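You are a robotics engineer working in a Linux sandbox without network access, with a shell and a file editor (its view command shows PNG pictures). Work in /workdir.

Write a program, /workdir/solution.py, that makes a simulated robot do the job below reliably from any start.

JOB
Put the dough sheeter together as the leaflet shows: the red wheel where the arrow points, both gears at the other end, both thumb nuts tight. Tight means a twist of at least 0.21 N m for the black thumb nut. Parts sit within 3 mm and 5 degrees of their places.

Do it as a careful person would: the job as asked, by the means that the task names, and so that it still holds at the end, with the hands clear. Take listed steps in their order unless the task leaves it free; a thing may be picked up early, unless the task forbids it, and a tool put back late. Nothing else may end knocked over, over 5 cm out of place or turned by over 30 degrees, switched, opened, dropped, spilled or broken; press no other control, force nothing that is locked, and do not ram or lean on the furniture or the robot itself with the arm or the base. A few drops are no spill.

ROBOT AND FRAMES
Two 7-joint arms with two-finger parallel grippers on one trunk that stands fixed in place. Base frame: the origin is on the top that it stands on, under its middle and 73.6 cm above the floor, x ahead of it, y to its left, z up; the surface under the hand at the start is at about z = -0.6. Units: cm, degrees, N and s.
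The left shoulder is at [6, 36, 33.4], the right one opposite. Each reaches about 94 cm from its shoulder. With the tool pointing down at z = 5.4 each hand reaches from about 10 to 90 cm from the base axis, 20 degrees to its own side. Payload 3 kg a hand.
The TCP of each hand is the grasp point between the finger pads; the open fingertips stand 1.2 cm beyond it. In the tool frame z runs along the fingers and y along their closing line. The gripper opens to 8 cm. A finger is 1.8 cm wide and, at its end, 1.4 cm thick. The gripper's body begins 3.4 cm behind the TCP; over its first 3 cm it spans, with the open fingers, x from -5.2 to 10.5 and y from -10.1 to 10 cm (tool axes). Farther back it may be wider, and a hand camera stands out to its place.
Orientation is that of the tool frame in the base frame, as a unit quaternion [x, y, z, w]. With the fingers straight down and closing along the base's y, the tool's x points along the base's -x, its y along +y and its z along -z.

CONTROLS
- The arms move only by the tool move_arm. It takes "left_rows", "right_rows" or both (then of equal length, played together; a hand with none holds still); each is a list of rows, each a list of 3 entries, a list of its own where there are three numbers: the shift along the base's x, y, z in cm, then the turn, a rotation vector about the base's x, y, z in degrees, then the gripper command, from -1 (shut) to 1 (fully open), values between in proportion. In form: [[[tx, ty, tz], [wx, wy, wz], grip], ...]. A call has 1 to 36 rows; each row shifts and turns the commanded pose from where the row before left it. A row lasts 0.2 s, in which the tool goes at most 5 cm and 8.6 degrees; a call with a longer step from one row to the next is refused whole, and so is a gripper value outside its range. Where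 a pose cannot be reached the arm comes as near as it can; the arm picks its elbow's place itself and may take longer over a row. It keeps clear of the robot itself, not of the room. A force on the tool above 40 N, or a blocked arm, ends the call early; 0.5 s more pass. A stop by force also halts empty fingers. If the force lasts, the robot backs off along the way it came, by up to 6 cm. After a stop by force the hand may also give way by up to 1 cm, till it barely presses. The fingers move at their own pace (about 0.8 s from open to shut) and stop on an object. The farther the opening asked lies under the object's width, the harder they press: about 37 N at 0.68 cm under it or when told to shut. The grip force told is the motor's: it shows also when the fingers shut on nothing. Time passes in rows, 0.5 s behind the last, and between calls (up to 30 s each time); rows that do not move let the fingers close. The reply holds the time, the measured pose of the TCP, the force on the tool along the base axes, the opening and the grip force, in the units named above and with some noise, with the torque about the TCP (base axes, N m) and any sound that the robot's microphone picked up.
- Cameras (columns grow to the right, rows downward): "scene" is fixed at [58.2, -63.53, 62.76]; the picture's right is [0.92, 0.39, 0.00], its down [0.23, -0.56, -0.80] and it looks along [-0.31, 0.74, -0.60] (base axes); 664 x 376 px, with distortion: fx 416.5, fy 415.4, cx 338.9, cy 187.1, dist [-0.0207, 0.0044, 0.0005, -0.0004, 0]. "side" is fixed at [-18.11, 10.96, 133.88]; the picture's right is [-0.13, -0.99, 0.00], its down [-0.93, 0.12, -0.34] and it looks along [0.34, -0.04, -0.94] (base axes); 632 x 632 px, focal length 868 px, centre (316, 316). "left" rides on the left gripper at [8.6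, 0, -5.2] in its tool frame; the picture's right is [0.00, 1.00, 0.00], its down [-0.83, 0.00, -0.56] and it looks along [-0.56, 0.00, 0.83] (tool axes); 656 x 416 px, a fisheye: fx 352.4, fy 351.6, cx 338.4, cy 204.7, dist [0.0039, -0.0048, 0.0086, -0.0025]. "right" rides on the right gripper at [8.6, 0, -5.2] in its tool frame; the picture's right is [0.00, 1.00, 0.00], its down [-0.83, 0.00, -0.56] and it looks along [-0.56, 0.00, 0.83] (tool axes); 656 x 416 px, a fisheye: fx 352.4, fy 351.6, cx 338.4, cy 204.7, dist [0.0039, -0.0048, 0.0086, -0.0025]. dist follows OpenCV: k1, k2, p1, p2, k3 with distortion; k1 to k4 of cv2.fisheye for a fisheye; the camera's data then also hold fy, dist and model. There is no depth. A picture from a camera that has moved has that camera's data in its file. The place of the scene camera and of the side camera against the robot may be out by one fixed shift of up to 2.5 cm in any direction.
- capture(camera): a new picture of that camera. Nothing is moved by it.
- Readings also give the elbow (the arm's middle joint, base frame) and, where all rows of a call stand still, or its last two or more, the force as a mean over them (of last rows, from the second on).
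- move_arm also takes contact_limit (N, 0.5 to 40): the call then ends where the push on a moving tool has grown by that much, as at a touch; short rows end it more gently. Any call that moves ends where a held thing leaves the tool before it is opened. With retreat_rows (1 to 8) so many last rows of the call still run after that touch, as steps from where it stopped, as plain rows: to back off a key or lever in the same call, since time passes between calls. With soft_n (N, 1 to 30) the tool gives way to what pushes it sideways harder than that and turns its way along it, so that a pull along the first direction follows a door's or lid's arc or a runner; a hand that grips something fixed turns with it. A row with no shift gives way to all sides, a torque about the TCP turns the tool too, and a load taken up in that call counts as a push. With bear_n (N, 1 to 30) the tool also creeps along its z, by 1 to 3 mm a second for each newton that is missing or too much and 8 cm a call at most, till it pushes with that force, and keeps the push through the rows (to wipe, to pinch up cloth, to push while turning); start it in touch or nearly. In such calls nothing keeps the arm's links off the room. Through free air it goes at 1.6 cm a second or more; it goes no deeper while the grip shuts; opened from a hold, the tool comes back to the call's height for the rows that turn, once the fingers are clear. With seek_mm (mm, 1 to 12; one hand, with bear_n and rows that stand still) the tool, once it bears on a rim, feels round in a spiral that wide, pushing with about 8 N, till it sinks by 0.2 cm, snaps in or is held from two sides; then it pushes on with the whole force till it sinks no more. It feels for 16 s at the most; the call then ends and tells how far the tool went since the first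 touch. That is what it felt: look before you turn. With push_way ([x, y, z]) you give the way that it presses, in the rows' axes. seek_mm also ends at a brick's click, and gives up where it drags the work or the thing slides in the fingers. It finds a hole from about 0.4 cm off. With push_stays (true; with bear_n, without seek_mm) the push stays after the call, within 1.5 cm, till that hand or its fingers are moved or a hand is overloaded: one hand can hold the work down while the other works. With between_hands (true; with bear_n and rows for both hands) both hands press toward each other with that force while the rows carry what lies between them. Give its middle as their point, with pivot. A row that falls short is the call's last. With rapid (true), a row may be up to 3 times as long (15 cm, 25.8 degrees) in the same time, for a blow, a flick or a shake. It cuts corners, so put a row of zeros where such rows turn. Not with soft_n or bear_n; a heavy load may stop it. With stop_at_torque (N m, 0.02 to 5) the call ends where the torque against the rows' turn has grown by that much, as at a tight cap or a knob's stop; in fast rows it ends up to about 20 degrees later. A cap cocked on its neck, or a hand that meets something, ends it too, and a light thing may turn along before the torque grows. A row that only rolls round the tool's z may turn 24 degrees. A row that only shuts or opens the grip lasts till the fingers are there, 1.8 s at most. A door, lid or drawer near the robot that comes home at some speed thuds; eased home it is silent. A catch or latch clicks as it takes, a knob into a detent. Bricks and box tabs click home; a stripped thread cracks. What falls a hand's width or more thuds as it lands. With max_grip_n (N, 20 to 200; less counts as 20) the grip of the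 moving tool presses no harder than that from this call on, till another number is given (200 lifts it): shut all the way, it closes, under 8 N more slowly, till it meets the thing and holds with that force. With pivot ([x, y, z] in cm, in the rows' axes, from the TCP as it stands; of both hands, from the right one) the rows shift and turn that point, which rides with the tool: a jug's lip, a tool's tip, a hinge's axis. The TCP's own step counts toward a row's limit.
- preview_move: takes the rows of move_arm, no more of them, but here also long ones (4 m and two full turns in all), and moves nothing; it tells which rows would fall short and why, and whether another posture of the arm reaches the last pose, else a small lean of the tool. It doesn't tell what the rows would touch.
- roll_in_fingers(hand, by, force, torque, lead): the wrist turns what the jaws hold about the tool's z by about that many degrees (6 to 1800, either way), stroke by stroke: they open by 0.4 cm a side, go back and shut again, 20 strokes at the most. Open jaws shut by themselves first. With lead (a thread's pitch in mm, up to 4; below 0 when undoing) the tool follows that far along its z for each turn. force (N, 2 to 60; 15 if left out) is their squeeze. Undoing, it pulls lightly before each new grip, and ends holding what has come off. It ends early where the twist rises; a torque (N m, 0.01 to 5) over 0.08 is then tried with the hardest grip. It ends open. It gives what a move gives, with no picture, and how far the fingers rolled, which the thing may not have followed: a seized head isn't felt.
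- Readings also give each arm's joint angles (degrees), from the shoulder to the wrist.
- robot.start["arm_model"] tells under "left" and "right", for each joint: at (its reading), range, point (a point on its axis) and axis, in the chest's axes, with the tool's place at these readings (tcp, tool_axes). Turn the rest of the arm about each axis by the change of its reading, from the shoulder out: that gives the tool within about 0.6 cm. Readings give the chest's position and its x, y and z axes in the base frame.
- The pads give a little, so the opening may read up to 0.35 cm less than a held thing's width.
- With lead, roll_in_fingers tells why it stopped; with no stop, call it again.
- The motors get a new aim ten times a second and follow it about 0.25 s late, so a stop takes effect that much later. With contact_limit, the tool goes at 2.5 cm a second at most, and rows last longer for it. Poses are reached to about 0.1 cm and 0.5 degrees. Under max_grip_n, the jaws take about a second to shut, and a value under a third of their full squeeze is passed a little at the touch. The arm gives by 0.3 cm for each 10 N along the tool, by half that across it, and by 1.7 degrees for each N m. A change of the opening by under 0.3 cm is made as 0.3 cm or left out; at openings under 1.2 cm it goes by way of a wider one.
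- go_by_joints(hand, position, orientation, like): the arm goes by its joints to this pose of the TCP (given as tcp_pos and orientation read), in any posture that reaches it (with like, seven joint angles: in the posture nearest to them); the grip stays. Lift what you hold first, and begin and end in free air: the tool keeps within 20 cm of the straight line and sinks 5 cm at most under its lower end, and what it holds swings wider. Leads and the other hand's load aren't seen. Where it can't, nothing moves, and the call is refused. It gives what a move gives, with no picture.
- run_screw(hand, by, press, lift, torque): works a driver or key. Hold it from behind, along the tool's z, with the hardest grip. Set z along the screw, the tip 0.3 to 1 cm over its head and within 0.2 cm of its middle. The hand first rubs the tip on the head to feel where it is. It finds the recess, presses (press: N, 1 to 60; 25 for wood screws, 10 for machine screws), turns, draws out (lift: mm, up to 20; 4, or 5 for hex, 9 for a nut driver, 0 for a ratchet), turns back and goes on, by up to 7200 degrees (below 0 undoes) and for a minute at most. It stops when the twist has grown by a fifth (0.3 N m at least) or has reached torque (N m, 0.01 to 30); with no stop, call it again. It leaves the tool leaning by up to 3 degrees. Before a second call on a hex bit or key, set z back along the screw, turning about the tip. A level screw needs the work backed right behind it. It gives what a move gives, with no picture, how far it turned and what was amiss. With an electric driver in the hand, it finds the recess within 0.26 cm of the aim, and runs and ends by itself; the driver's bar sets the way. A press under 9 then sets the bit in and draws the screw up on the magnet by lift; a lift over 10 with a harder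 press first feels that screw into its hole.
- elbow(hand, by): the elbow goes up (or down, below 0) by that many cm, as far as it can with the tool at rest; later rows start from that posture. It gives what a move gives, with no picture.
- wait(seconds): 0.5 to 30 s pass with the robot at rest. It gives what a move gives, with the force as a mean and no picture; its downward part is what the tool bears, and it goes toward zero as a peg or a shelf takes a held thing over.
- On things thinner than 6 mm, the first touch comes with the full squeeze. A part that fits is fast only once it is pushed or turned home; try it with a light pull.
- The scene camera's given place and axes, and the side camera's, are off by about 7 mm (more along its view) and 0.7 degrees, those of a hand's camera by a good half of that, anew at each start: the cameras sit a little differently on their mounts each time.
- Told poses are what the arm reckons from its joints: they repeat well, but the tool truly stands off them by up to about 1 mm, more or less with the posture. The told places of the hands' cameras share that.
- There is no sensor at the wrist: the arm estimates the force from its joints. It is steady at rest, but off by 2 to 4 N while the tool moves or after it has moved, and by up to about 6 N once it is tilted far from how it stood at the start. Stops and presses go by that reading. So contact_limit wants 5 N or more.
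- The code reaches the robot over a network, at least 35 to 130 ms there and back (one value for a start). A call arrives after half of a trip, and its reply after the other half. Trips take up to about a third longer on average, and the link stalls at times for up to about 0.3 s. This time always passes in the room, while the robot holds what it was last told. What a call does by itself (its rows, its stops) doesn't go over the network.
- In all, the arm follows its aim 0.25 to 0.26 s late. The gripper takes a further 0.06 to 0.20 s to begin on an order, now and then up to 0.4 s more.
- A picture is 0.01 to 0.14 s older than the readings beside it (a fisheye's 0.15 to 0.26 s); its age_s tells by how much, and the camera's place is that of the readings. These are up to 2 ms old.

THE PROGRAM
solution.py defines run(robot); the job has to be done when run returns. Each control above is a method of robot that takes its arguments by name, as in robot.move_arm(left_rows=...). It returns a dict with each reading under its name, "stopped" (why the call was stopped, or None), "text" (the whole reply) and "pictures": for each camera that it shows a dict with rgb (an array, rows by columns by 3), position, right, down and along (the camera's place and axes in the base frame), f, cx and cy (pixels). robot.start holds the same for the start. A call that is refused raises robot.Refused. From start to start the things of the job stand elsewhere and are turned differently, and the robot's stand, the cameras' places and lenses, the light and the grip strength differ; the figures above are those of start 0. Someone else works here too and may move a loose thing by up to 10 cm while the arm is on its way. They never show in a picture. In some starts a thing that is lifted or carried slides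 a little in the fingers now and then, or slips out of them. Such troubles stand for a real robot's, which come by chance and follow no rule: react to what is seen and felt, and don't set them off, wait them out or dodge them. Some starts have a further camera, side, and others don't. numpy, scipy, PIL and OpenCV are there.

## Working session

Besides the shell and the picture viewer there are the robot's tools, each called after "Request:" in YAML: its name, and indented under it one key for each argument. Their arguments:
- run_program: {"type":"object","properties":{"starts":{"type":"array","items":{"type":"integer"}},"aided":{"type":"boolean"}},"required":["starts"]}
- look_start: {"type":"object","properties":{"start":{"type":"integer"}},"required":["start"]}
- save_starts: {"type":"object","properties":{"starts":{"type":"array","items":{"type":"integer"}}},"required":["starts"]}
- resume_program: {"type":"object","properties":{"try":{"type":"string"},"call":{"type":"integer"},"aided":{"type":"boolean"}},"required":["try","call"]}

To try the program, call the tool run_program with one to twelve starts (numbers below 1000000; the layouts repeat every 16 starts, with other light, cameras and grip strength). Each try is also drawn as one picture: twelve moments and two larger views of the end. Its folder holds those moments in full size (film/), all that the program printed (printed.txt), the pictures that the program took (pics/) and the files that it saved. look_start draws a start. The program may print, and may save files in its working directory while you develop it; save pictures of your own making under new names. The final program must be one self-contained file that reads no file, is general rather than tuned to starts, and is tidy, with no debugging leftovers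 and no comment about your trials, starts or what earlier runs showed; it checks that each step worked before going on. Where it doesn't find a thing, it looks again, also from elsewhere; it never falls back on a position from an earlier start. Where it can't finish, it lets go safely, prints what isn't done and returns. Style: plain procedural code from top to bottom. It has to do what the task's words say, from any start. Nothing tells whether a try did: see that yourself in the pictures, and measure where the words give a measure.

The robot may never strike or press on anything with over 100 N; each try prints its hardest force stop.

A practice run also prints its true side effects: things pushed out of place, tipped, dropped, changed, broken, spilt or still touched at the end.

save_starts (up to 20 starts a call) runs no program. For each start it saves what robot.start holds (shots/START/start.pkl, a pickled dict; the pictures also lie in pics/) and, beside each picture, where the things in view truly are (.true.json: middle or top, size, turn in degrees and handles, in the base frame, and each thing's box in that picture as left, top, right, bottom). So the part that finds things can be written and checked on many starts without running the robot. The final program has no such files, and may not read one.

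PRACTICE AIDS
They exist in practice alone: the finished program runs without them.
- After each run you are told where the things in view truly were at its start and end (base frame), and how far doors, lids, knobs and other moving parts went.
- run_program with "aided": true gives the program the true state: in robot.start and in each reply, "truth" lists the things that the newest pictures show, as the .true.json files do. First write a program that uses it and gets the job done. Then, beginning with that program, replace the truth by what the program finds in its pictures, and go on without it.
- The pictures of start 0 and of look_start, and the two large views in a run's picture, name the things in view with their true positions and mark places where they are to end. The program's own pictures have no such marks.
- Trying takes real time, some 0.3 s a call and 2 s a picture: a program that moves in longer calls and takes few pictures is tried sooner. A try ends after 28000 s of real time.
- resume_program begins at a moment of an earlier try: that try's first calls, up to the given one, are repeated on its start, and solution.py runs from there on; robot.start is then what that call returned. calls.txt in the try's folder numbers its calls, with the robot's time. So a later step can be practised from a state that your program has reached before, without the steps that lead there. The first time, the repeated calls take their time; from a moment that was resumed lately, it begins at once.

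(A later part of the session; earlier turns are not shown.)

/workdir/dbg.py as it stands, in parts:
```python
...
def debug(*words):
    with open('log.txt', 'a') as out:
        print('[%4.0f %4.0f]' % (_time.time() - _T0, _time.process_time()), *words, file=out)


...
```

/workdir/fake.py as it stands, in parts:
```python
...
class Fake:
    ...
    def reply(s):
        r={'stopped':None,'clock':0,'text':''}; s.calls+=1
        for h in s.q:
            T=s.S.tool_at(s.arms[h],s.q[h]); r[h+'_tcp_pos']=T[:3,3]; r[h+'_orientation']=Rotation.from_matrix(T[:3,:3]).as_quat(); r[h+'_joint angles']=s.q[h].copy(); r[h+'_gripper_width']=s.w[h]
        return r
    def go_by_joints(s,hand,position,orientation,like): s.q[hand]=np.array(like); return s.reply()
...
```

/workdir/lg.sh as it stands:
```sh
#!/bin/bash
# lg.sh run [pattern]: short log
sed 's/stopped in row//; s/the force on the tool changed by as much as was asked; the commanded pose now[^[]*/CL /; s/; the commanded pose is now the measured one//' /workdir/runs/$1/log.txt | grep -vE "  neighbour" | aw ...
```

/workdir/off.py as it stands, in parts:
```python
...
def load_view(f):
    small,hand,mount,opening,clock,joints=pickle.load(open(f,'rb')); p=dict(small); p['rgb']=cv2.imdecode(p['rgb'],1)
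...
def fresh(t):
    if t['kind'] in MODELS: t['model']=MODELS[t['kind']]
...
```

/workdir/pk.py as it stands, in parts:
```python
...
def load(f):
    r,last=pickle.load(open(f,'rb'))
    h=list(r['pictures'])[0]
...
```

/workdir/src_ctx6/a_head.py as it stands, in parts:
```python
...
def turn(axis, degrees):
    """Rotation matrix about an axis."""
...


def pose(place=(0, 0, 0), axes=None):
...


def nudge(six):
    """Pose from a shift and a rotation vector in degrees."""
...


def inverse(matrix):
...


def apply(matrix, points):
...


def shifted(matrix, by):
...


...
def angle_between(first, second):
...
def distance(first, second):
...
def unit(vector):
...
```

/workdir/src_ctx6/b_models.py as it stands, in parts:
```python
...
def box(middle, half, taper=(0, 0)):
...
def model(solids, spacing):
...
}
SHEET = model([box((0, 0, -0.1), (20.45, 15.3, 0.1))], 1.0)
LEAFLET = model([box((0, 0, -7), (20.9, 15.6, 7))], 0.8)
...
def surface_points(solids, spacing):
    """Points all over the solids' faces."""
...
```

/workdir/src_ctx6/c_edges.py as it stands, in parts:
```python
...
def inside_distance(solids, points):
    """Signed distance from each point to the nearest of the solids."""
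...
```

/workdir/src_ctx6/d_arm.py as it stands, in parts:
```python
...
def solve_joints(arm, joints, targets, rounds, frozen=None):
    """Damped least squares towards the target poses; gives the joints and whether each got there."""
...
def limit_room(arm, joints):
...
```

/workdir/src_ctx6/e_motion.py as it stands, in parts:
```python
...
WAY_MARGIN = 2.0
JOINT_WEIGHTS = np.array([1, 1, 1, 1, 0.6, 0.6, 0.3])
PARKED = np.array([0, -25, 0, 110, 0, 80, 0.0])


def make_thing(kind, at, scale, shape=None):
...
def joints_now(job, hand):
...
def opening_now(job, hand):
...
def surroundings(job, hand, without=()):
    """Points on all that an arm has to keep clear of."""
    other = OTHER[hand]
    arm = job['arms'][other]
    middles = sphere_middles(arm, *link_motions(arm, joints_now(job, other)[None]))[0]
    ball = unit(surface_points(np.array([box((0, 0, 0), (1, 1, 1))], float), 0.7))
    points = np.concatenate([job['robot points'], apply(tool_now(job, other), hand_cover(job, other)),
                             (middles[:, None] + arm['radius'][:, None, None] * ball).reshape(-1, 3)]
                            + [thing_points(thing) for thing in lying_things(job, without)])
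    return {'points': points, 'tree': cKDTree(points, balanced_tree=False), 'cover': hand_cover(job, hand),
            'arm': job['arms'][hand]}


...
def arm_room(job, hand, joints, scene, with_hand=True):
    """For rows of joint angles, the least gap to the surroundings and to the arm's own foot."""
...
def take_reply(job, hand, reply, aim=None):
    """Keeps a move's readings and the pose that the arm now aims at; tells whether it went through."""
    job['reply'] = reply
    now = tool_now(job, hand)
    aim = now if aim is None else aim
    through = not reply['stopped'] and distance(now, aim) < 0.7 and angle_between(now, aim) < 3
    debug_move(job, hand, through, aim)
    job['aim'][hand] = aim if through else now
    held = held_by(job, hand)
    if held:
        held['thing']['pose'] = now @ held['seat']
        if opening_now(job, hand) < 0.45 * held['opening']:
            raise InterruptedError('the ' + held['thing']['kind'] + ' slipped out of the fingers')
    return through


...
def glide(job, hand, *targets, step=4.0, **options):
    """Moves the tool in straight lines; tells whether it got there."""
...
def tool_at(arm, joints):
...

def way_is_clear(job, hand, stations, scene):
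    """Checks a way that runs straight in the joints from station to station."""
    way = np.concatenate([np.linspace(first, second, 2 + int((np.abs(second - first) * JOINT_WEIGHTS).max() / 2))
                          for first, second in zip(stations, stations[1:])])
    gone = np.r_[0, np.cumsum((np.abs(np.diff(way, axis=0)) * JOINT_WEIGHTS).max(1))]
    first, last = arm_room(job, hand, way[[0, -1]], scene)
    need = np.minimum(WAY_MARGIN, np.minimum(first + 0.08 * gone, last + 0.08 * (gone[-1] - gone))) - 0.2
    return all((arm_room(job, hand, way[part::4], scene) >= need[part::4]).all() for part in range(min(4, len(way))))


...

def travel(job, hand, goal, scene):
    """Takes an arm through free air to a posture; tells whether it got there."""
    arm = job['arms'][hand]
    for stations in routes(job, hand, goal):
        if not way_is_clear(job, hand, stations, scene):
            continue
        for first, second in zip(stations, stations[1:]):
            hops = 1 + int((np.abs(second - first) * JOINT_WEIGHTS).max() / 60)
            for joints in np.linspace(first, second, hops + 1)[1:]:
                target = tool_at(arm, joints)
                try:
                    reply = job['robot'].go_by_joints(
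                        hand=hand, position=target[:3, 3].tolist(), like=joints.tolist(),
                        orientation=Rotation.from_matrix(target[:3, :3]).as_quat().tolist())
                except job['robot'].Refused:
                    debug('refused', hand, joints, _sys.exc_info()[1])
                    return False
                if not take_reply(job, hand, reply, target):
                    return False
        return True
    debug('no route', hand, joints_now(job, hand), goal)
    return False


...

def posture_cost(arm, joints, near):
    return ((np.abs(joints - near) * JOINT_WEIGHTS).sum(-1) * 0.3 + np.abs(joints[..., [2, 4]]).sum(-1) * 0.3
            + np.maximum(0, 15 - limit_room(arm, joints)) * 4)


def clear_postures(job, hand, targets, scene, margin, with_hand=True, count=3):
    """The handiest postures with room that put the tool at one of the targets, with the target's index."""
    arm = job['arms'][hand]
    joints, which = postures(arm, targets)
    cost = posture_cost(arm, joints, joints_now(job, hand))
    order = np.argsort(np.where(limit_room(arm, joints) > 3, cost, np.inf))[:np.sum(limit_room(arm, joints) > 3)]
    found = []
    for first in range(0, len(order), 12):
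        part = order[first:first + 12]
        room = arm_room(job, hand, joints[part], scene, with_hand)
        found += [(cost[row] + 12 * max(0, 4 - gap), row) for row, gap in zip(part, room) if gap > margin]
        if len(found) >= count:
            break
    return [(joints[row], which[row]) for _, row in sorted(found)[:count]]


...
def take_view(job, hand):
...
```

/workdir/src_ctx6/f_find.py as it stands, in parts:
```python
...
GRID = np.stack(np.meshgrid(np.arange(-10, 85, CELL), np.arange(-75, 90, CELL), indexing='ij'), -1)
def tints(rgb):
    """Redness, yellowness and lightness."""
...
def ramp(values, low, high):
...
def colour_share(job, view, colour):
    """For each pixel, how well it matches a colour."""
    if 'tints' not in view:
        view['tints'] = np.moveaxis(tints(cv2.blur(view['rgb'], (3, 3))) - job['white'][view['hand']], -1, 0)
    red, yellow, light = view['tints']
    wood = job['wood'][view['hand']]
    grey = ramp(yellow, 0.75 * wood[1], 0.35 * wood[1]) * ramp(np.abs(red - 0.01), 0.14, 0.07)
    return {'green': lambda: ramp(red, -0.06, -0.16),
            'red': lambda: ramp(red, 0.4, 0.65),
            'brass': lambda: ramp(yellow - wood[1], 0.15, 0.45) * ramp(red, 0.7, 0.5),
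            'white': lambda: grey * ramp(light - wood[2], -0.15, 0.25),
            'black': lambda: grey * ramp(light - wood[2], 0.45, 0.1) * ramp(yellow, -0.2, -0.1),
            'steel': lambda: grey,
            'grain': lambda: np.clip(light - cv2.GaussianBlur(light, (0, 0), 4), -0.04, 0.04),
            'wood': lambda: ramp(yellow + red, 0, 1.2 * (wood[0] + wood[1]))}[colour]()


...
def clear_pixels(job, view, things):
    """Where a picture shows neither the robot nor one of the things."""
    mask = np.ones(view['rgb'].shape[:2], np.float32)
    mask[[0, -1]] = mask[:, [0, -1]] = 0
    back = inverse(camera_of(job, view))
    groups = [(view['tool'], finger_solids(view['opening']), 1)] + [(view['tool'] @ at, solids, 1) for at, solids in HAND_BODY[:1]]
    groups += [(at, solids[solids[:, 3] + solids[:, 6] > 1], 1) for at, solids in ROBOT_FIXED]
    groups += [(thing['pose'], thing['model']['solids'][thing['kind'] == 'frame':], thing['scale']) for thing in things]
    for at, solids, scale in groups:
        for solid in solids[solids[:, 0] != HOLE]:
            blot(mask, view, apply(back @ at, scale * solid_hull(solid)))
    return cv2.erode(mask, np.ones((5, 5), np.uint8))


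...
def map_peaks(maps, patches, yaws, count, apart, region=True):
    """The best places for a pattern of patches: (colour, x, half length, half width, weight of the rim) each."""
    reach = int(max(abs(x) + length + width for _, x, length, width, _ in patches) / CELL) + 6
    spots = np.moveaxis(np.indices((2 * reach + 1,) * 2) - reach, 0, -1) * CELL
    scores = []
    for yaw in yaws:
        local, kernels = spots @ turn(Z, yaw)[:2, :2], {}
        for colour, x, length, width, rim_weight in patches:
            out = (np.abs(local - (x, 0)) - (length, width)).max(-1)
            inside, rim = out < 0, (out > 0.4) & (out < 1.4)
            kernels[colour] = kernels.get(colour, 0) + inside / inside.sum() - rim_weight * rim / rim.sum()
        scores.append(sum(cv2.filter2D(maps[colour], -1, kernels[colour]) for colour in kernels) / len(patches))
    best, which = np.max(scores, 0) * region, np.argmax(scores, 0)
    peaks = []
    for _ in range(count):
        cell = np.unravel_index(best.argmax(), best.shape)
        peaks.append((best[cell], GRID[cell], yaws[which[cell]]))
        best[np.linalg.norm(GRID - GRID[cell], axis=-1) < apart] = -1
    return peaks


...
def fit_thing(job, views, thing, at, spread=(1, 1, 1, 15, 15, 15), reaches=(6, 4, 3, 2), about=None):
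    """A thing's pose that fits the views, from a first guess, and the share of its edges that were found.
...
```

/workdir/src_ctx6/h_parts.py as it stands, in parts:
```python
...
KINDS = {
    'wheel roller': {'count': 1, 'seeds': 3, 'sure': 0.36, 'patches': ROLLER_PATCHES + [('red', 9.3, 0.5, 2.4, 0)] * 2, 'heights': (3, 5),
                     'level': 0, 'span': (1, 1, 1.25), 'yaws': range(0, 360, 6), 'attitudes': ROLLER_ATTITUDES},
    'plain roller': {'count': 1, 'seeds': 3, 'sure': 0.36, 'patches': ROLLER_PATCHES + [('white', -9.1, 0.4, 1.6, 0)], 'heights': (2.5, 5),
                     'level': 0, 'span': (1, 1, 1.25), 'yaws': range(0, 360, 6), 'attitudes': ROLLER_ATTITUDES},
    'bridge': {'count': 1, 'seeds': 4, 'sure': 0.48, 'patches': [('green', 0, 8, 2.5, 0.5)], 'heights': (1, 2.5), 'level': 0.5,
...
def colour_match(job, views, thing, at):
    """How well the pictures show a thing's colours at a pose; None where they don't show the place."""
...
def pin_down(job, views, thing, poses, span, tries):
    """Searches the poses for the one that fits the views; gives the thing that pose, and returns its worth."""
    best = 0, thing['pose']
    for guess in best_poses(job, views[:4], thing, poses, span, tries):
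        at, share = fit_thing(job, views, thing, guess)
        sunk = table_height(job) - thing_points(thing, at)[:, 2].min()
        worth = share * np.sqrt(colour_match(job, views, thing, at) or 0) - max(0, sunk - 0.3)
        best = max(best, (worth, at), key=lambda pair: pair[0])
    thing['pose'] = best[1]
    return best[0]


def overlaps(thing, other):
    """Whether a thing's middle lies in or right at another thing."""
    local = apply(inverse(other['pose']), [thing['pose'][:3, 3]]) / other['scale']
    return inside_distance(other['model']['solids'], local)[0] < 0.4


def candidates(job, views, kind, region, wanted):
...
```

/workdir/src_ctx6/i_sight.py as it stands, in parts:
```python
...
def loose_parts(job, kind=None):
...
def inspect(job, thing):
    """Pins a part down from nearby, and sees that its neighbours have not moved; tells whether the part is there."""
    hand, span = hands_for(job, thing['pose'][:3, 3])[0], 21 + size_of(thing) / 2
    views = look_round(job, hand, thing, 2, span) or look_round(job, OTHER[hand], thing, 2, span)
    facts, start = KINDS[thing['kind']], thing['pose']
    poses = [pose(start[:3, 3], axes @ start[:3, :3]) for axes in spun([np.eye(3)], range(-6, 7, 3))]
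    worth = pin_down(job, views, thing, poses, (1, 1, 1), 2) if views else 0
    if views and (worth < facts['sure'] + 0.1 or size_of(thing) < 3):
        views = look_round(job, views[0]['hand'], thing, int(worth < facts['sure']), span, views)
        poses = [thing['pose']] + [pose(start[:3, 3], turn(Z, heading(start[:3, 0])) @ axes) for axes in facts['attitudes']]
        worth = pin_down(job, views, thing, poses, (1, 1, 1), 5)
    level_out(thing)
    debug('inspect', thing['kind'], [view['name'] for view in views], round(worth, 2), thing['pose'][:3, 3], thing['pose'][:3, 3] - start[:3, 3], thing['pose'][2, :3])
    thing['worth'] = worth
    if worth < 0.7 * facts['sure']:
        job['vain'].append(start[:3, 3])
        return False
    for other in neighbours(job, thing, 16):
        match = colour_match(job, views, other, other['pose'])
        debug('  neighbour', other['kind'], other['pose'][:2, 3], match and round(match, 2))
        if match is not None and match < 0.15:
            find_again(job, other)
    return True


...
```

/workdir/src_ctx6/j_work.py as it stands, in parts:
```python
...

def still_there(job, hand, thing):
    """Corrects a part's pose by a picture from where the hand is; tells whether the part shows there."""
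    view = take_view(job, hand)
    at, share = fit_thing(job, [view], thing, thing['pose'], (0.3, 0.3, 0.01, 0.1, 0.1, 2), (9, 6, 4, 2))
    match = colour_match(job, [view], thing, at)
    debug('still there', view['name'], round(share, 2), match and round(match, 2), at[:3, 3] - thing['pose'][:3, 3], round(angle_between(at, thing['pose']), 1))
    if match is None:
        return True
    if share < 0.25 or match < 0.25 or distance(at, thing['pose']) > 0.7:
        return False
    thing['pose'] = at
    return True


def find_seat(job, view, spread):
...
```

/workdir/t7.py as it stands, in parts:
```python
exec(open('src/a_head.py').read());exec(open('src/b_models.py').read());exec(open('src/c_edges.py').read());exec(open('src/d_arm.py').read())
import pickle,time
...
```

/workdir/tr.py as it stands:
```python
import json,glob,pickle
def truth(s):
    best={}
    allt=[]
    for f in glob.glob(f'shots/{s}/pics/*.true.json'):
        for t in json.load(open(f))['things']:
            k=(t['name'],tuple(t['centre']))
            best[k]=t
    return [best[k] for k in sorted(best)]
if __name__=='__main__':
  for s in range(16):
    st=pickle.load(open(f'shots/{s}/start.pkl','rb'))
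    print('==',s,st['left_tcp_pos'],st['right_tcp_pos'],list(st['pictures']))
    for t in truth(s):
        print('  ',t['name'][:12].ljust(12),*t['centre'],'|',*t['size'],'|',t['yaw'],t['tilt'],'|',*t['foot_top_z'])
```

View /workdir/v/a.png

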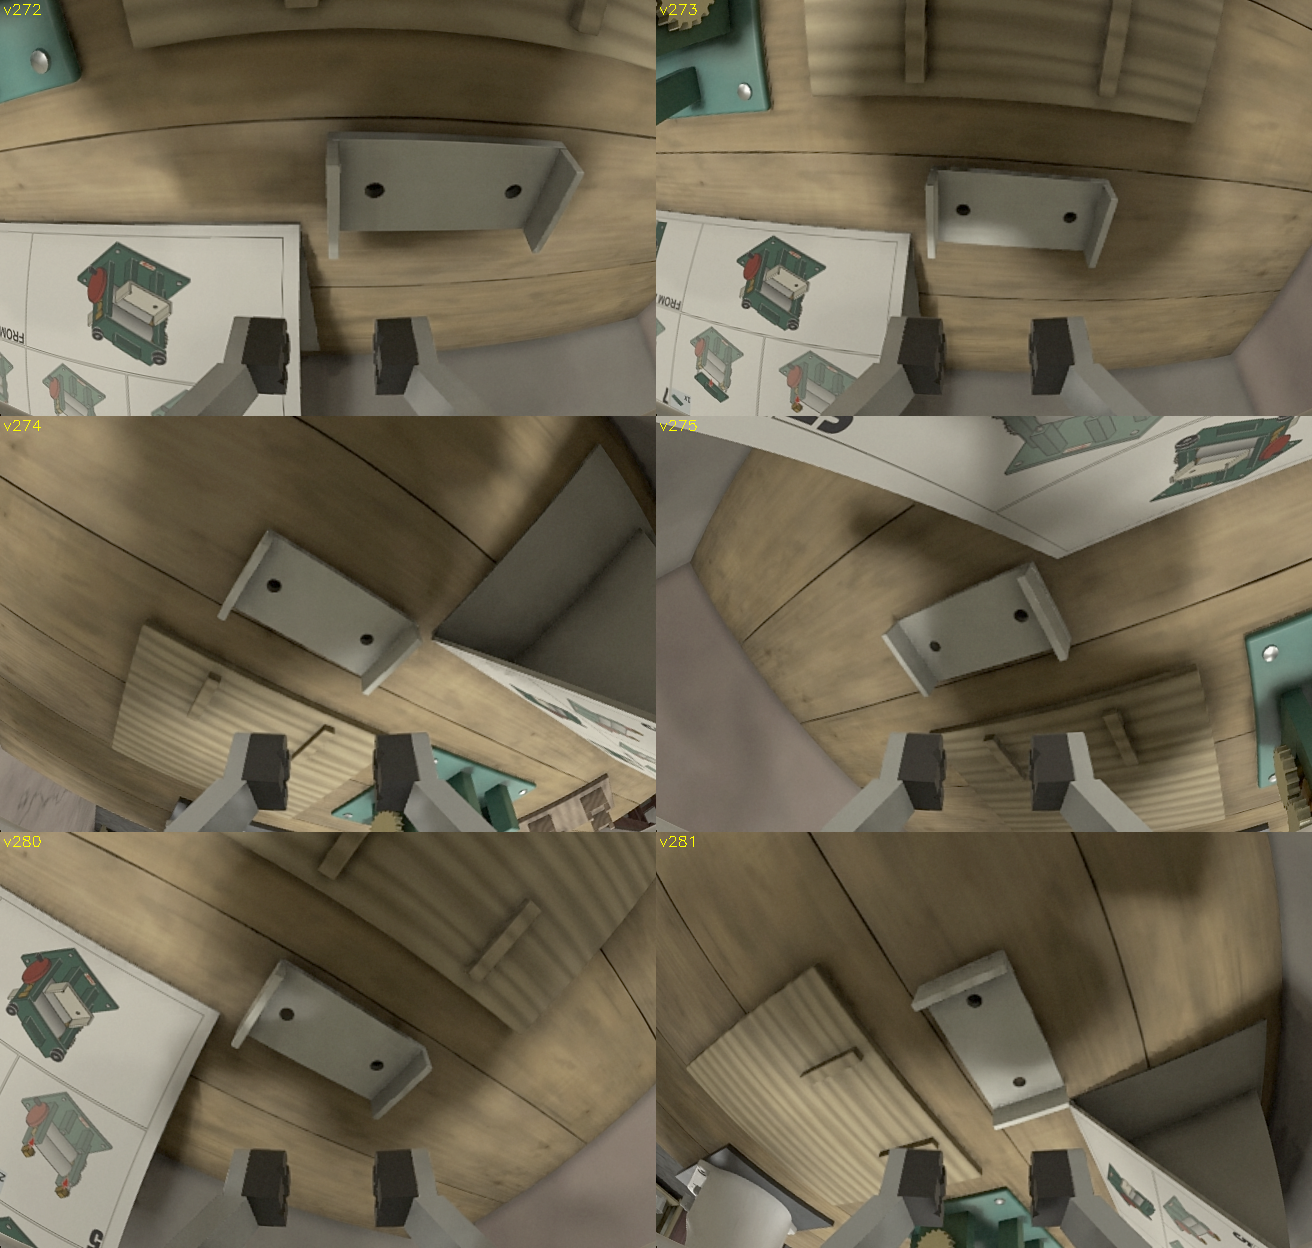

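```bash
cd /workdir && for d in runs/0*; do n=$(grep -c slipped $d/printed.txt 2>/dev/null); m=$(grep -c "left the tool" $d/log.txt 2>/dev/null); t=$(grep -c "closed" $d/log.txt 2>/dev/null); [ "${t:-0}" -gt 0 ] && echo $d slips $n $m takes $t; done; for s in 0 14; do echo == $s; ./lg.sh 020_start$s "plan |left the tool|sound|seat v|put in|seated|laid|checkp|candidate" 190 | sed -n '/checkpoint 1 /,$p' | head -90; done
```

```text
runs/009_start3 slips 0 0 takes 5
runs/013_start3 slips 0 0 takes 6
runs/017_start3 slips 0 0 takes 4
runs/018_start1 slips 0 0 takes 9
runs/018_start2 slips 0 0 takes 8
runs/018_start5 slips 0 0 takes 14
runs/018_start6 slips 1 1 takes 15
runs/019_start2 slips 0 0 takes 1
runs/020_start0 slips 4 4 takes 15
runs/020_start10 slips 0 0 takes 29
runs/020_start11 slips 0 0 takes 2
runs/020_start12 slips 0 0 takes 15
runs/020_start14 slips 3 3 takes 12
runs/020_start7 slips 0 0 takes 7
runs/020_start8 slips 0 0 takes 20
runs/020_start9 slips 0 0 takes 15
== 0
[ 225   42] == checkpoint 1 step 0 clock 126.9 held False
[ 281   64] == checkpoint 2 step 0 clock 181.7 held False
[ 304   76] plan block right shift -1.5 tilt 19 [-0.15  1.13  1.  ] 8.0 15.0 0
[ 320   76]   ! rise glide right  10 (right hand): the held thing left the tool [27.02  7.78 12.29] off [ 0.02  0.06 -4.83] 0.2 F [0.2, 0.9, 0.2] w 0.0
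[ 332   77] candidate block [28.67  6.15  1.54] 0.53 90
[ 333   77] == checkpoint 3 step 0 clock 248.2 held False
[ 357   89] plan block right shift -1.3 tilt 50 [-0.15  1.25 -0.94] 8.0 15.0 0
[ 363   89] == checkpoint 4 step 0 clock 281.7 held False
[ 388   99] plan block right shift -1.3 tilt 10 [ 0.01 -0.49  1.19] 4.2 9.0 0
[ 408   99] seat v044 0.26 [ 0.05  0.02 -0.1 ] [ 0.78 -3.09  8.79]
[ 422  100] laid [ 48.   -37.     0.51] [0.04 0.01 0.08]
[ 424  100] == checkpoint 5 step 0 clock 348.8 held False
[ 445  110] plan block right shift -1.3 tilt 25 [-0.04  1.56 -0.81] 8.0 15.0 0
[ 464  110] == checkpoint 6 step 0 clock 400.9 held False
[ 483  121] plan block right shift -1.2 tilt 26 [0.12 1.28 1.47] 7.1 15.0 0
[ 491  121] == checkpoint 7 step 0 clock 428.1 held False
[ 513  132] plan block right shift -1.3 tilt 26 [-0.14  1.27  1.49] 8.0 16.5 0
[ 535  132] == checkpoint 8 step 0 clock 486.4 held False
[ 595  156] == checkpoint 9 step 0 clock 549.0 held False
[ 614  167] plan block right shift -1.4 tilt 13 [-0.15  1.16 -0.13] 4.4 9.0 0
[ 635  168] seat v066 0.24 [ 0.24 -0.02 -0.24] [-0.8  -0.89  9.67]
[ 647  168] laid [14.   15.    0.81] [ 0.06  0.01 -0.05]
[ 650  168] == checkpoint 10 step 0 clock 604.2 held False
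[ 656  171] == checkpoint 11 step 0 clock 608.0 held False
[ 665  172] plan wheel roller left exact 7.2 tilt 10 [-0.74  0.    0.  ] 6.0 10.5 0
[ 678  172] seat v071 0.51 [-0.03  0.04  0.01] [ 0.02 -0.54  0.15]
[ 681  173] put in wheel roller height 15.0 entry 8.61 short 0 tilt 5 [ 51.58  -6.93   0.   150.08   5.46  33.39 -43.87]
[ 682  173] seat v072 0.46 [-0.    0.02 -0.01] [-0.02 -0.09 -0.29]
[ 683  173]   ! creep glide left  5 (left hand): the held thing left the tool [33.08  1.21 17.85] off [0.01 0.01 1.94] 0.3 F [1.0, -0.7, 1.9] w 2.62
[ 685  173] seat v073 0.18 [0.07 0.07 1.1 ] [ -0.05 -14.24  -0.1 ]
[ 695  174] seated ['v074', 'v075'] 0.49 [0.04 0.05 0.11] 0.14
[ 695  174] == checkpoint 12 step 1 clock 670.1 held False
[ 704  176] plan block left exact 9.1 tilt 0 [0.   0.   0.85] 4.2 7.5 0
[ 715  176]   ! rise glide left  4 (left hand): the held thing left the tool [40.96 18.73  6.97] off [-0.01 -0.04 -2.87] 0.2 F [0.6, 0.3, -0.1] w 0.0
[ 785  187] == checkpoint 13 step 1 clock 789.0 held False
[ 793  189] plan block right exact 8.8 tilt 10 [ 0.   -0.15  0.84] 4.2 9.0 0
[ 805  189] seat v108 0.61 [ 0.03 -0.01  0.06] [-0.   -0.41  0.19]
[ 809  189] put in block height 10.5 entry 6.49 short 1.7999999999999998 tilt 10 [ 55.76   9.55   0.   129.26  11.82  47.49  48.21]
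[ 810  189] seat v109 0.66 [-0.01  0.    0.  ] [ 0.03 -0.11 -0.06]
[ 814  189] seat v110 0.66 [ 0.01 -0.    0.  ] [-0.08  0.2   0.03]
[ 833  190] seated ['v112', 'v113'] 0.53 [-0.01  0.14  0.02] 0.21
[ 834  190] == checkpoint 14 step 2 clock 847.7 held False
[ 844  191] plan block right exact 8.6 tilt 0 [0.   0.   0.85] 4.2 7.5 0
[ 858  192] seat v118 0.67 [ 0.04 -0.01  0.05] [-0.05 -0.13  0.04]
[ 863  192] put in block height 10.5 entry 6.49 short 3.5999999999999996 tilt 0 [ 47.23 -10.32   0.   155.77   0.06  34.61  48.27]
[ 864  192] seat v119 0.66 [-0.    0.    0.01] [ 0.04  0.1  -0.05]
[ 869  192] seat v120 0.66 [-0.02  0.    0.  ] [ 0.04 -0.23 -0.04]
[ 885  192] seated ['v122', 'v123'] 0.54 [ 0.01 -0.05 -0.04] 0.08
[ 885  192] == checkpoint 15 step 3 clock 910.1 held False
[ 893  194] plan plain roller right exact 3.7 tilt 5 [0. 0. 0.] 6.0 7.5 0
[ 908  195] seat v128 0.68 [ 0.01 -0.01  0.09] [ 0.02 -0.68 -0.22]
[ 912  195] put in plain roller height 9.0 entry 4.37 short 0 tilt 6 [ 54.17   0.51   0.   142.07  -4.88  42.42 -30.74]
[ 913  195] seat v129 0.67 [ 0.01 -0.    0.  ] [-0.01  0.13  0.08]
[ 918  195] seat v130 0.7 [ 0.01 -0.   -0.  ] [-0.    0.03  0.02]
[ 939  196] seated ['v132', 'v133'] 0.59 [ 0.05  0.04 -0.01] 0.08
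[ 939  196] == checkpoint 16 step 4 clock 973.4 held False
[ 947  197] plan block right shift 20.7 tilt 30 [ 0.   -0.48  0.28] 4.2 7.5 0
[ 964  198] seat v138 0.56 [ 0.   -0.    0.09] [-0.42  0.01 -0.49]
[ 973  198] laid [14.22 14.63  0.68] [ 0.11 -0.04 -0.  ]
[ 976  198] == checkpoint 17 step 4 clock 1018.0 held False
[ 982  200] plan block right shift 24.8 tilt 30 [ 0.   -0.74  0.43] 4.2 7.5 0
[ 999  200] seat v143 0.61 [ 0.04 -0.01  0.01] [-0.26 -0.05 -0.04]
[1009  200] laid [14.2  14.68  0.65] [ 0.02 -0.05 -0.03]
[1013  200] == checkpoint 18 step 4 clock 1061.3 held False
[1019  202] plan block right shift 28.6 tilt 29 [ 0.   -0.74  0.43] 4.2 7.5 0
[1034  202]   ! rise glide right  6 (right hand): the held thing left the tool [14.67 14.18  7.62] off [ 0.02  0.06 -1.33] 0.3 F [0.2, 0.1, 1.0] w 0.0
[1062  211] candidate block [12.5   8.59  0.44] 0.59 2
[1062  211] == checkpoint 19 step 4 clock 1123.1 held False
[1069  213] plan block right shift 3.0 tilt 0 [0.   0.   0.55] 4.8 7.5 0
[1087  213] seat v156 0.62 [0.01 0.01 0.04] [ 0.15  0.52 -1.15]
[1096  213] laid [16.   13.    0.51] [ 0.04  0.05 -0.17]
[1099  213] == checkpoint 20 step 4 clock 1165.0 held False
[1105  214] plan block right exact 9.5 tilt 0 [0.   0.   1.15] 4.2 7.5 0
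[1117  214] seat v161 0.61 [ 0.1  -0.01  1.13] [-0.24  0.   -0.23]
[1120  214] put in block height 7.5 entry 2.24 short 0.0 tilt 0 [ 57.94   4.44   0.   132.85  -0.18  42.87  59.43]
[1121  214] seat v162 0.7 [ 0.01  0.   -0.01] [-0.05  0.12 -0.01]
[1125  214] seat v163 0.63 [ 0.   -0.01 -0.01] [-0.1  -0.08  0.02]
[1136  215] seated ['v165', 'v166'] 0.51 [ 0.04  0.11 -0.  ] 0.18
[1137  215] == checkpoint 21 step 5 clock 1214.6 held False
== 14
[ 190   31] == checkpoint 1 step 0 clock 100.5 held False
[ 192   32] == checkpoint 2 step 0 clock 102.7 held False
[ 203   34] plan wheel roller left shift 8.8 tilt 0 [-2.92  0.    0.  ] 5.9 9.0 0
[ 220   34] seat v025 0.48 [ 0.01  0.02 -0.08] [-0.   -0.36  0.  ]
[ 241   35] laid [17.63 -4.61  1.99] [-0.05  0.03 -0.  ]
[ 244   35] == checkpoint 3 step 0 clock 161.2 held False
[ 251   37] plan wheel roller left shift 14.1 tilt 15 [4.38 0.   0.  ] 4.6 7.5 2.4
[ 268   37] seat v030 0.66 [ 0.01  0.02 -0.12] [ 0.02  0.21 -0.19]
[ 282   38] laid [50.   57.    2.21] [-0.    0.   -0.13]
[ 285   38] == checkpoint 4 step 0 clock 208.8 held False
[ 294   39] plan wheel roller left exact 18.7 tilt 10 [-0.73  0.    0.  ] 5.9 7.5 0
[ 308   40] seat v035 0.52 [ 0.03  0.03 -0.09] [ 0.02 -0.51  0.1 ]
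[ 320   41] laid [50.   57.    2.21] [-0.01 -0.   -0.15]
[ 323   41] == checkpoint 5 step 0 clock 259.2 held False
[ 333   43] plan wheel roller left exact 20.8 tilt 0 [0.73 0.   0.  ] 5.9 7.5 0
[ 347   43] seat v040 0.52 [ 0.12  0.02 -0.14] [ 0.   -0.07 -0.02]
[ 354   43] laid [50.   57.    2.21] [ 0.04  0.01 -0.16]
[ 356   43] == checkpoint 6 step 0 clock 297.1 held False
[ 363   45] plan wheel roller left exact 23.0 tilt 10 [-0.73  0.    0.  ] 5.9 7.5 0
[ 375   45]   ! rise glide left  4 (left hand): the held thing left the tool [50.76 56.56  6.56] off [-0.01  0.   -2.89] 0.1 F [0.3, -2.3, 0.3] w 1.65
[ 397   50] candidate wheel roller [50.31 57.15  1.99] 0.47 6
[ 399   50] == checkpoint 7 step 0 clock 353.9 held False
[ 406   51] plan wheel roller left exact 24.0 tilt 10 [-2.19  0.    0.  ] 5.9 7.5 0
[ 418   52] seat v053 0.51 [ 0.02  0.03 -0.04] [-0.03 -0.4   0.12]
[ 424   52] put in wheel roller height 15.0 entry 8.45 short 0 tilt 15 [ 40.88 -17.13   0.   158.13 -14.15  50.44 -35.95]
[ 425   52] seat v054 0.55 [ 0.    0.   -0.01] [ 0.01  0.09 -0.05]
[ 431   52] seat v055 0.56 [ 0.   -0.   -0.01] [-0.    0.07  0.01]
[ 456   52] seated ['v057', 'v058'] 0.57 [-0.01 -0.02  0.1 ] 0.14
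[ 456   52] == checkpoint 8 step 1 clock 421.3 held False
[ 468   54] plan block right exact 10.0 tilt 10 [ 0.   -0.15  0.84] 4.2 13.5 0
[ 481   55]   ! rise glide right  7 (right hand): the held thing left the tool [22.03 25.9   8.91] off [-0.06 -0.04 -5.81] 0.2 F [-1.5, 0.3, -0.5] w 0.0
[ 498   56] candidate block [21.84 25.91  0.34] 0.6 0
[ 498   56] == checkpoint 9 step 1 clock 486.0 held False
[ 506   58] plan block right exact 10.9 tilt 0 [-0.    0.45  0.85] 4.2 7.5 0
[ 520   59] seat v071 0.57 [ 0.06  0.06 -0.06] [ 0.22  0.04 -0.3 ]
[ 522   59] put in block height 10.5 entry 6.36 short 3.5999999999999996 tilt 0 [  64.18   24.41    0.    108.58    0.13   47.3  -118.52]
[ 523   59] seat v072 0.58 [ 0.01  0.   -0.02] [ 0.04 -0.27 -0.07]
[ 527   59] seat v073 0.57 [ 0.01  0.   -0.  ] [-0.04 -0.07 -0.04]
[ 539   59] seated ['v075', 'v076'] 0.5 [0.01 0.04 0.09] 0.13
[ 539   59] == checkpoint 10 step 2 clock 544.0 held False
[ 548   61] plan block left exact 9.5 tilt 10 [ 0.   -0.15  0.84] 4.2 7.5 0
[ 564   61] seat v081 0.62 [ 0.02  0.02 -0.09] [-0.11 -0.51  0.17]
[ 567   61] put in block height 10.5 entry 6.36 short 3.9 tilt 11 [ 44.29  -5.38   0.   149.15  11.33  44.    38.68]
[ 568   61] seat v082 0.64 [ 0.01  0.   -0.02] [0.01 0.02 0.05]
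[ 573   61] seat v083 0.64 [ 0.01 -0.   -0.01] [-0.02  0.02  0.05]
[ 589   61] seated ['v085', 'v086'] 0.53 [-0.03 -0.03  0.01] 0.12
[ 589   61] == checkpoint 11 step 3 clock 606.0 held False
[ 597   63] plan plain roller left exact 3.6 tilt 0 [-0.73  0.    0.  ] 5.9 7.5 0
[ 611   63] seat v091 0.49 [-0.    0.03 -0.05] [ 0.   -0.26 -0.01]
[ 614   63] put in plain roller height 9.0 entry 4.28 short 0 tilt 0 [ 38.52 -17.77   0.   164.52  -0.12  33.23 -48.49]
[ 615   64] seat v092 0.56 [ 0.01 -0.   -0.01] [-0.   -0.05  0.16]
[ 620   64] seat v093 0.57 [-0.   -0.   -0.01] [-0.   -0.07  0.  ]
[ 635   64] seated ['v095', 'v096'] 0.6 [ 0.02 -0.01 -0.04] 0.09
[ 636   64] == checkpoint 12 step 4 clock 661.1 held False
[ 645   66] plan block right shift 9.6 tilt 0 [0.   0.   0.55] 4.7 15.0 0
[ 662   66] seat v101 0.6 [ 0.04  0.06 -0.12] [-0.15  1.65  0.17]
[ 679   66] laid [14.   13.    0.37] [0.01 0.04 0.11]
[ 681   66] == checkpoint 13 step 4 clock 716.6 held False
[ 690   68] plan block right exact 10.7 tilt 10 [-0.    0.2   1.13] 4.2 22.5 0
[ 696   68] == checkpoint 14 step 4 clock 741.8 held False
[ 705   70] plan block right exact 9.5 tilt 0 [0.   0.   1.15] 4.2 7.5 0
[ 724   70] seat v108 0.6 [ 0.05  0.05 -0.08] [ 0.26  0.07 -0.06]
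[ 725   70]   ! put_in travel right stopped (right hand): the held thing left the tool [28.55 18.72 17.33] off [-4.62 -1.87 -6.12] 25.4 F [-1.1, -0.4, -0.5] w 0.0
[ 801   80] == checkpoint 15 step 4 clock 881.0 held False
[ 816   85] plan block right exact 30.6 tilt 10 [-0.    0.2   1.13] 4.2 22.5 0
[ 822   85] == checkpoint 16 step 4 clock 908.4 held False
[ 833   88] plan block right exact 50.6 tilt 10 [-0.    0.2   1.13] 4.2 22.5 0
[ 835   89] == checkpoint 17 step 4 clock 924.2 held False
[ 846   90] plan block right exact 70.5 tilt 10 [-0.    0.2   1.13] 4.2 22.5 0
[ 847   90] == checkpoint 18 step 4 clock 940.0 held False
[ 859   93] plan block right exact 90.8 tilt 10 [-0.    0.2   1.13] 4.2 22.5 0
[ 865   94] == checkpoint 19 step 4 clock 965.0 held False
[ 874   95] plan block right exact 110.6 tilt 10 [-0.    0.2   1.13] 4.2 13.5 0
[ 877   97] == checkpoint 20 step 4 clock 979.3 held False
[ 883   98] plan block right exact 130.6 tilt 10 [-0.    0.2   1.13] 4.2 22.5 0
[ 884   98] == checkpoint 21 step 4 clock 988.1 held False
[ 896  100] plan block right exact 150.6 tilt 10 [-0.    0.2   1.13] 4.2 22.5 0
[ 904  101] == checkpoint 22 step 4 clock 1015.4 held False
[ 914  102] plan block right exact 170.7 tilt 10 [-0.    0.2   1.13] 4.2 13.5 0
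[ 916  104] == checkpoint 23 step 4 clock 1030.9 held False
[ 923  105] plan block right exact 190.6 tilt 10 [-0.    0.2   1.13] 4.2 22.5 0
[ 924  105] == checkpoint 24 step 4 clock 1039.7 held False
[ 934  107] plan block right exact 210.7 tilt 10 [-0.    0.2   1.13] 4.2 22.5 0
[ 940  107] == checkpoint 25 step 4 clock 1063.2 held False
[ 950  109] plan block right exact 230.5 tilt 10 [-0.    0.2   1.13] 4.2 22.5 0
```

```bash
cd /workdir && export OMP_NUM_THREADS=1 && cat > t33.py <<'E'
exec(open('/workdir/off.py').read())
import re
from sv import state
rng=np.random.default_rng(0); T={};F={}
for d in sorted(glob.glob('runs/020_start*')):
    if not os.path.exists(d+'/log.txt'): continue
    kind=None
    for line in open(d+'/log.txt'):
        m=re.search(r'\] plan (.*?) (left|right)',line)
        if m: kind=m[1]
        m=re.search(r'still there v(\d+) ',line)
        if m and kind:
            n=int(m[1]); v=load_view('%s/v%03d.pkl'%(d,n)); job=pickle.load(open('%s/s%03d.pkl'%(d,n),'rb'))
            for t in job['things']: fresh(t)
            c=loose_parts(job,kind)
            if not c: continue
            t=min(c,key=lambda t:np.linalg.norm(t['pose'][:2,3]-v['tool'][:2,3]))
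            for k in range(3):
                off=turn(Z,rng.uniform(0,360))[:,0]*rng.uniform(2,6)*(k>0)
                p=shifted(t['pose'],off)
                at,share=fit_thing(job,[v],t,p,(0.3,0.3,0.01,0.1,0.1,2),(9,6,4,2)); match=colour_match(job,[v],t,at)
                (F if k else T).setdefault(kind,[]).append((share,-1 if match is None else match,distance(at,p)))
for k in T:
    t=np.array(T[k]); f=np.array(F[k]); f=f[(f[:,1]>=0)&(f[:,2]<0.7)]
    print(k,len(t),'none',(t[:,1]<0).sum(),'true share pct',np.percentile(t[:,0],[0,5,25,50]),'lowmatch',t[(t[:,1]<0.25)&(t[:,1]>=0),:2].tolist().__repr__()[:0],t[(t[:,1]<0.25)&(t[:,1]>=0),0])
    print('   false',len(f),np.percentile(f[:,0],[50,75,95,100]),'accepted now',((f[:,0]>.25)&(f[:,1]>.25)).sum(), np.sort(f[f[:,1]>.25,0])[-6:])
E
python3 t33.py
```

```text
block 121 none 2 true share pct [0.   0.46 0.55 0.57] lowmatch  [0.54 0.6 ]
   false 211 [0.15 0.2  0.27 0.42] accepted now 4 [0.22 0.23 0.25 0.26 0.32 0.38]
wheel roller 28 none 0 true share pct [0.27 0.38 0.49 0.54] lowmatch  []
   false 56 [0.16 0.19 0.22 0.24] accepted now 0 [0.16 0.16 0.16 0.19 0.2  0.21]
plain roller 16 none 0 true share pct [0.39 0.42 0.48 0.51] lowmatch  []
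   false 32 [0.15 0.18 0.24 0.32] accepted now 2 [0.11 0.12 0.14 0.25 0.32]
bridge 12 none 0 true share pct [0.35 0.4  0.52 0.55] lowmatch  []
   false 21 [0.15 0.19 0.24 0.4 ] accepted now 1 [0.19 0.19 0.22 0.24 0.24 0.4 ]
nut 38 none 1 true share pct [0.38 0.44 0.5  0.54] lowmatch  []
   false 71 [0.14 0.18 0.22 0.3 ] accepted now 0 [0.15 0.18 0.2  0.2  0.2  0.23]
plate 30 none 0 true share pct [0.62 0.64 0.67 0.71] lowmatch  [0.76 0.67 0.67 0.72 0.72 0.69]
   false 57 [0.15 0.21 0.31 0.33] accepted now 5 [0.25 0.25 0.3  0.32 0.33 0.33]
```

```bash
cd /workdir && export OMP_NUM_THREADS=1 && cat > ed.py <<'E'
import sys
def sub(f,a,b):
    p='/workdir/src/'+f if not f.startswith('/') else f; s=open(p).read()
    assert s.count(a)==1,(f,s.count(a),a[:60]); open(p,'w').write(s.replace(a,b))
def func(f,name,new):
    """replaces a top-level function"""
    import re
    p='/workdir/src/'+f; s=open(p).read()
    m=re.search(r'^def %s\(.*?(?=\n\n\n|\Z)'%name,s,re.S|re.M); assert m,name
    tail='\n' if m.end()==len(s) else ''
    if new.strip(): s=s[:m.start()]+new.strip('\n')+tail+s[m.end():]
    else: s=s[:m.start()]+s[m.end()+3:]
    open(p,'w').write(s)
E
cat > e1.py <<'E'
from ed import *
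# memory
sub('f_find.py',"""    scores = []
    for yaw in yaws:
""","""    best, turned = np.full(GRID.shape[:2], -1.0), np.zeros(GRID.shape[:2])
    for yaw in yaws:
""")
sub('f_find.py',"""        scores.append(sum(cv2.filter2D(maps[colour], -1, kernels[colour]) for colour in kernels) / len(patches))
    best, which = np.max(scores, 0) * region, np.argmax(scores, 0)
    peaks = []
""","""        score = sum(cv2.filter2D(maps[colour], -1, kernels[colour]) for colour in kernels) / len(patches)
        turned[score > best], best = yaw, np.maximum(best, score)
    best, peaks = best * region, []
""")
sub('f_find.py',"yaws[which[cell]]","turned[cell]")
sub('f_find.py',"""        view['tints'] = np.moveaxis(tints(cv2.blur(view['rgb'], (3, 3))) - job['white'][view['hand']], -1, 0)
    red, yellow, light = view['tints']
    wood = job['wood'][view['hand']]
""","""        view['tints'] = np.int16(1000 * (tints(cv2.blur(view['rgb'], (3, 3))) - job['white'][view['hand']]))
    red, yellow, light = (layer * np.float32(0.001) for layer in cv2.split(view['tints']))
    wood = job['wood'][view['hand']].tolist()
""")
sub('f_find.py',"""    groups += [(thing['pose'], thing['model']['solids'][thing['kind'] == 'frame':], thing['scale']) for thing in things]
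""","""    groups += [(thing['pose'], thing['model']['solids'][1 if thing['kind'] in STANDS else 0:], thing['scale'])
               for thing in things]
""")
sub('f_find.py','''"""Where a picture shows neither the robot nor one of the things."""''','''"""Where a picture shows neither the robot nor one of the things; the flat bases of the stands stay clear."""''')
sub('b_models.py',"SHEET = model(","STANDS = ('frame', 'board', 'rest')\nSHEET = model(")
# overlaps, likeness
func('h_parts.py','overlaps','''
def overlaps(thing, other):
    """Whether a thing's middle lies in or right at another thing."""
    middle = apply(inverse(other['pose']) @ thing['pose'], [Z * KINDS[thing['kind']]['level']]) / other['scale']
    return inside_distance(other['model']['solids'], middle)[0] < (-0.2 if other['kind'] in STANDS else 0.4)
''')
sub('h_parts.py',"""        worth = share * np.sqrt(colour_match(job, views, thing, at) or 0) - max(0, sunk - 0.3)
""","""        # Shade and glint can spoil the colours, so they count for less where the edges fit well.
        match = max(colour_match(job, views, thing, at) or 0, 0.8 * ramp(share, 0.45, 0.6))
        worth = share * np.sqrt(match) - max(0, sunk - 0.3)
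""")
sub('i_sight.py',"""        if match is not None and match < 0.15:
""","""        if match is not None and match < 0.15 and fit_thing(job, views, other, other['pose'], (0.3, 0.3, 0.3, 3, 3, 3))[1] < 0.33:
""")
func('j_work.py','still_there','''
def still_there(job, hand, thing):
    """Corrects a part's pose by a picture from where the hand is; tells whether the part shows there."""
    view = take_view(job, hand)
    at, share = fit_thing(job, [view], thing, thing['pose'], (0.3, 0.3, 0.01, 0.1, 0.1, 2), (9, 6, 4, 2))
    match = colour_match(job, [view], thing, at)
    debug('still there', view['name'], round(share, 2), match and round(match, 2), at[:3, 3] - thing['pose'][:3, 3], round(angle_between(at, thing['pose']), 1))
    if match is None:
        return True
    if share + 0.1 * match < max(0.3, 0.47 - 0.03 * thing['tries']) or distance(at, thing['pose']) > 0.7:
        return False
    thing['pose'] = at
    return True
''')
# slips
sub('e_motion.py',"""        if opening_now(job, hand) < 0.45 * held['opening']:""","""        if opening_now(job, hand) < 0.45 * held['opening'] or 'left the tool' in (reply['stopped'] or ''):""")
sub('e_motion.py',"""    ball = unit(surface_points(np.array([box((0, 0, 0), (1, 1, 1))], float), 0.7))""","""    ball = unit(surface_points(np.array([box((0, 0, 0), (1, 1, 1))], float), 0.4))""")
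sub('e_motion.py',"arm['radius'][:, None, None] * ball","(arm['radius'][:, None, None] + 0.5) * ball")
# routes
func('e_motion.py','raised','''
def apart(first, second):
    """How far postures are from each other."""
    return (np.abs(second - first) * JOINT_WEIGHTS).max(-1)


def step_out(job, arm, joints, whim):
    """A posture with the tool a step higher and nearer to the open air; whim lets it stray from that."""
    at, chance = tool_at(arm, joints), job['chance']
    way = unit(Z * (at[2, 3] < OPEN_AIR[2]) + whim * (unit(OPEN_AIR - at[:3, 3]) + chance.normal(0, 0.8, 3)))
    swing = np.degrees(np.cross(Z, at[:3, 2])) * chance.uniform(0, 0.6) + Z * chance.normal(0, 20)
    target = pose(at[:3, 3] + way * (6 + whim * chance.uniform(-3, 6)), nudge(np.r_[0, 0, 0, whim * swing])[:3, :3] @ at[:3, :3])
    joints = solve_joints(arm, [joints + whim * chance.normal(0, 5, 7)], target, 8)[0][0]
    return np.clip(joints, *(arm['range'] + (4, -4)).T)
''')
func('e_motion.py','way_is_clear','')
func('e_motion.py','routes','''
def find_route(job, hand, goal, scene):
    """Postures between which an arm can go straight in its joints to a goal, or None.

    Branches grow out from both ends till two can be joined. Near a cramped end less room will do.
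    """
    ends = np.array([joints_now(job, hand), goal])
    rooms = arm_room(job, hand, ends, scene)

    def is_clear(first, second):
        way = np.linspace(first, second, 2 + int(apart(first, second) / 2))
        need = np.minimum(WAY_MARGIN, (rooms + 0.06 * apart(way[:, None], ends)).min(1)) - 0.2
        return all((arm_room(job, hand, way[part::4], scene) >= need[part::4]).all() for part in range(min(4, len(way))))

    trees, route = [[[end]] for end in ends], list(ends) if is_clear(*ends) else None
    for attempt in range(0 if route else 240):
        own, others = trees[attempt % 2], trees[1 - attempt % 2]
        branch = own[-1] if attempt < 8 else own[int(len(own) * np.sqrt(job['chance'].random()))]
        tip = step_out(job, job['arms'][hand], branch[-1], float(attempt >= 8))
        if is_clear(branch[-1], tip):
            own.append(branch + [tip])
            nearest = sorted(others, key=lambda other: apart(other[-1], tip) - 12 * len(other))[:2]
            route = next((own[-1] + other[::-1] for other in nearest if is_clear(tip, other[-1])), None)
            if route:
                route = route[::-1] if attempt % 2 else route
                break
    for index in range(len(route or ())):
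        while index + 2 < len(route) and is_clear(route[index], route[index + 2]):
            del route[index + 1]
    return route


def hop(job, hand, first, second):
    """Goes from one posture to the next. A long or refused way is taken in halves, a short refused one in rows."""
    target = tool_at(job['arms'][hand], second)
    if apart(first, second) < 60:
        try:
            return take_reply(job, hand, job['robot'].go_by_joints(
                hand=hand, position=target[:3, 3].tolist(), like=second.tolist(),
                orientation=Rotation.from_matrix(target[:3, :3]).as_quat().tolist()), target)
        except job['robot'].Refused:
            debug('refused', hand, first, second, _sys.exc_info()[1])
            if apart(first, second) < 6:
                return glide(job, hand, target, step=2)
    return hop(job, hand, first, (first + second) / 2) and hop(job, hand, (first + second) / 2, second)
''')
func('e_motion.py','travel','''
def travel(job, hand, goal, scene):
    """Takes an arm through free air to a posture; tells whether it got there."""
    route = find_route(job, hand, goal, scene)
    debug_route(job, hand, goal, route)
    return bool(route) and all(hop(job, hand, *pair) for pair in zip(route, route[1:]))
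''')
sub('e_motion.py',"PARKED = np.array([0, -25, 0, 110, 0, 80, 0.0])\n","PARKED = np.array([0, -25, 0, 110, 0, 80, 0.0])\nOPEN_AIR = np.array([34, 0, 36])\n")
func('e_motion.py','posture_cost','''
def posture_cost(arm, joints, near):
    """A posture is handy if it is near, plain, and far from the joints' ends and from a straight wrist."""
    return ((np.abs(joints - near) * JOINT_WEIGHTS).sum(-1) * 0.3 + np.abs(joints[..., [2, 4]]).sum(-1) * 0.3
            + np.maximum(0, 15 - limit_room(arm, joints)) * 4 + np.maximum(0, 20 - joints[..., 5]))
''')
sub('e_motion.py',"""    order = np.argsort(np.where(limit_room(arm, joints) > 3, cost, np.inf))[:np.sum(limit_room(arm, joints) > 3)]
""","""    usable = (limit_room(arm, joints) > 3) & (np.abs(joints[:, 0]) < 125) & (joints[:, 1] > -62)
    order = np.argsort(np.where(usable, cost, np.inf))[:usable.sum()]
""")
E
python3 e1.py && cat >> dbg.py <<'E'


def debug_route(job, hand, goal, route):
    if not route:
        debug('no route', hand, joints_now(job, hand), goal)
E
./build.sh
```

```text
built 2474
```

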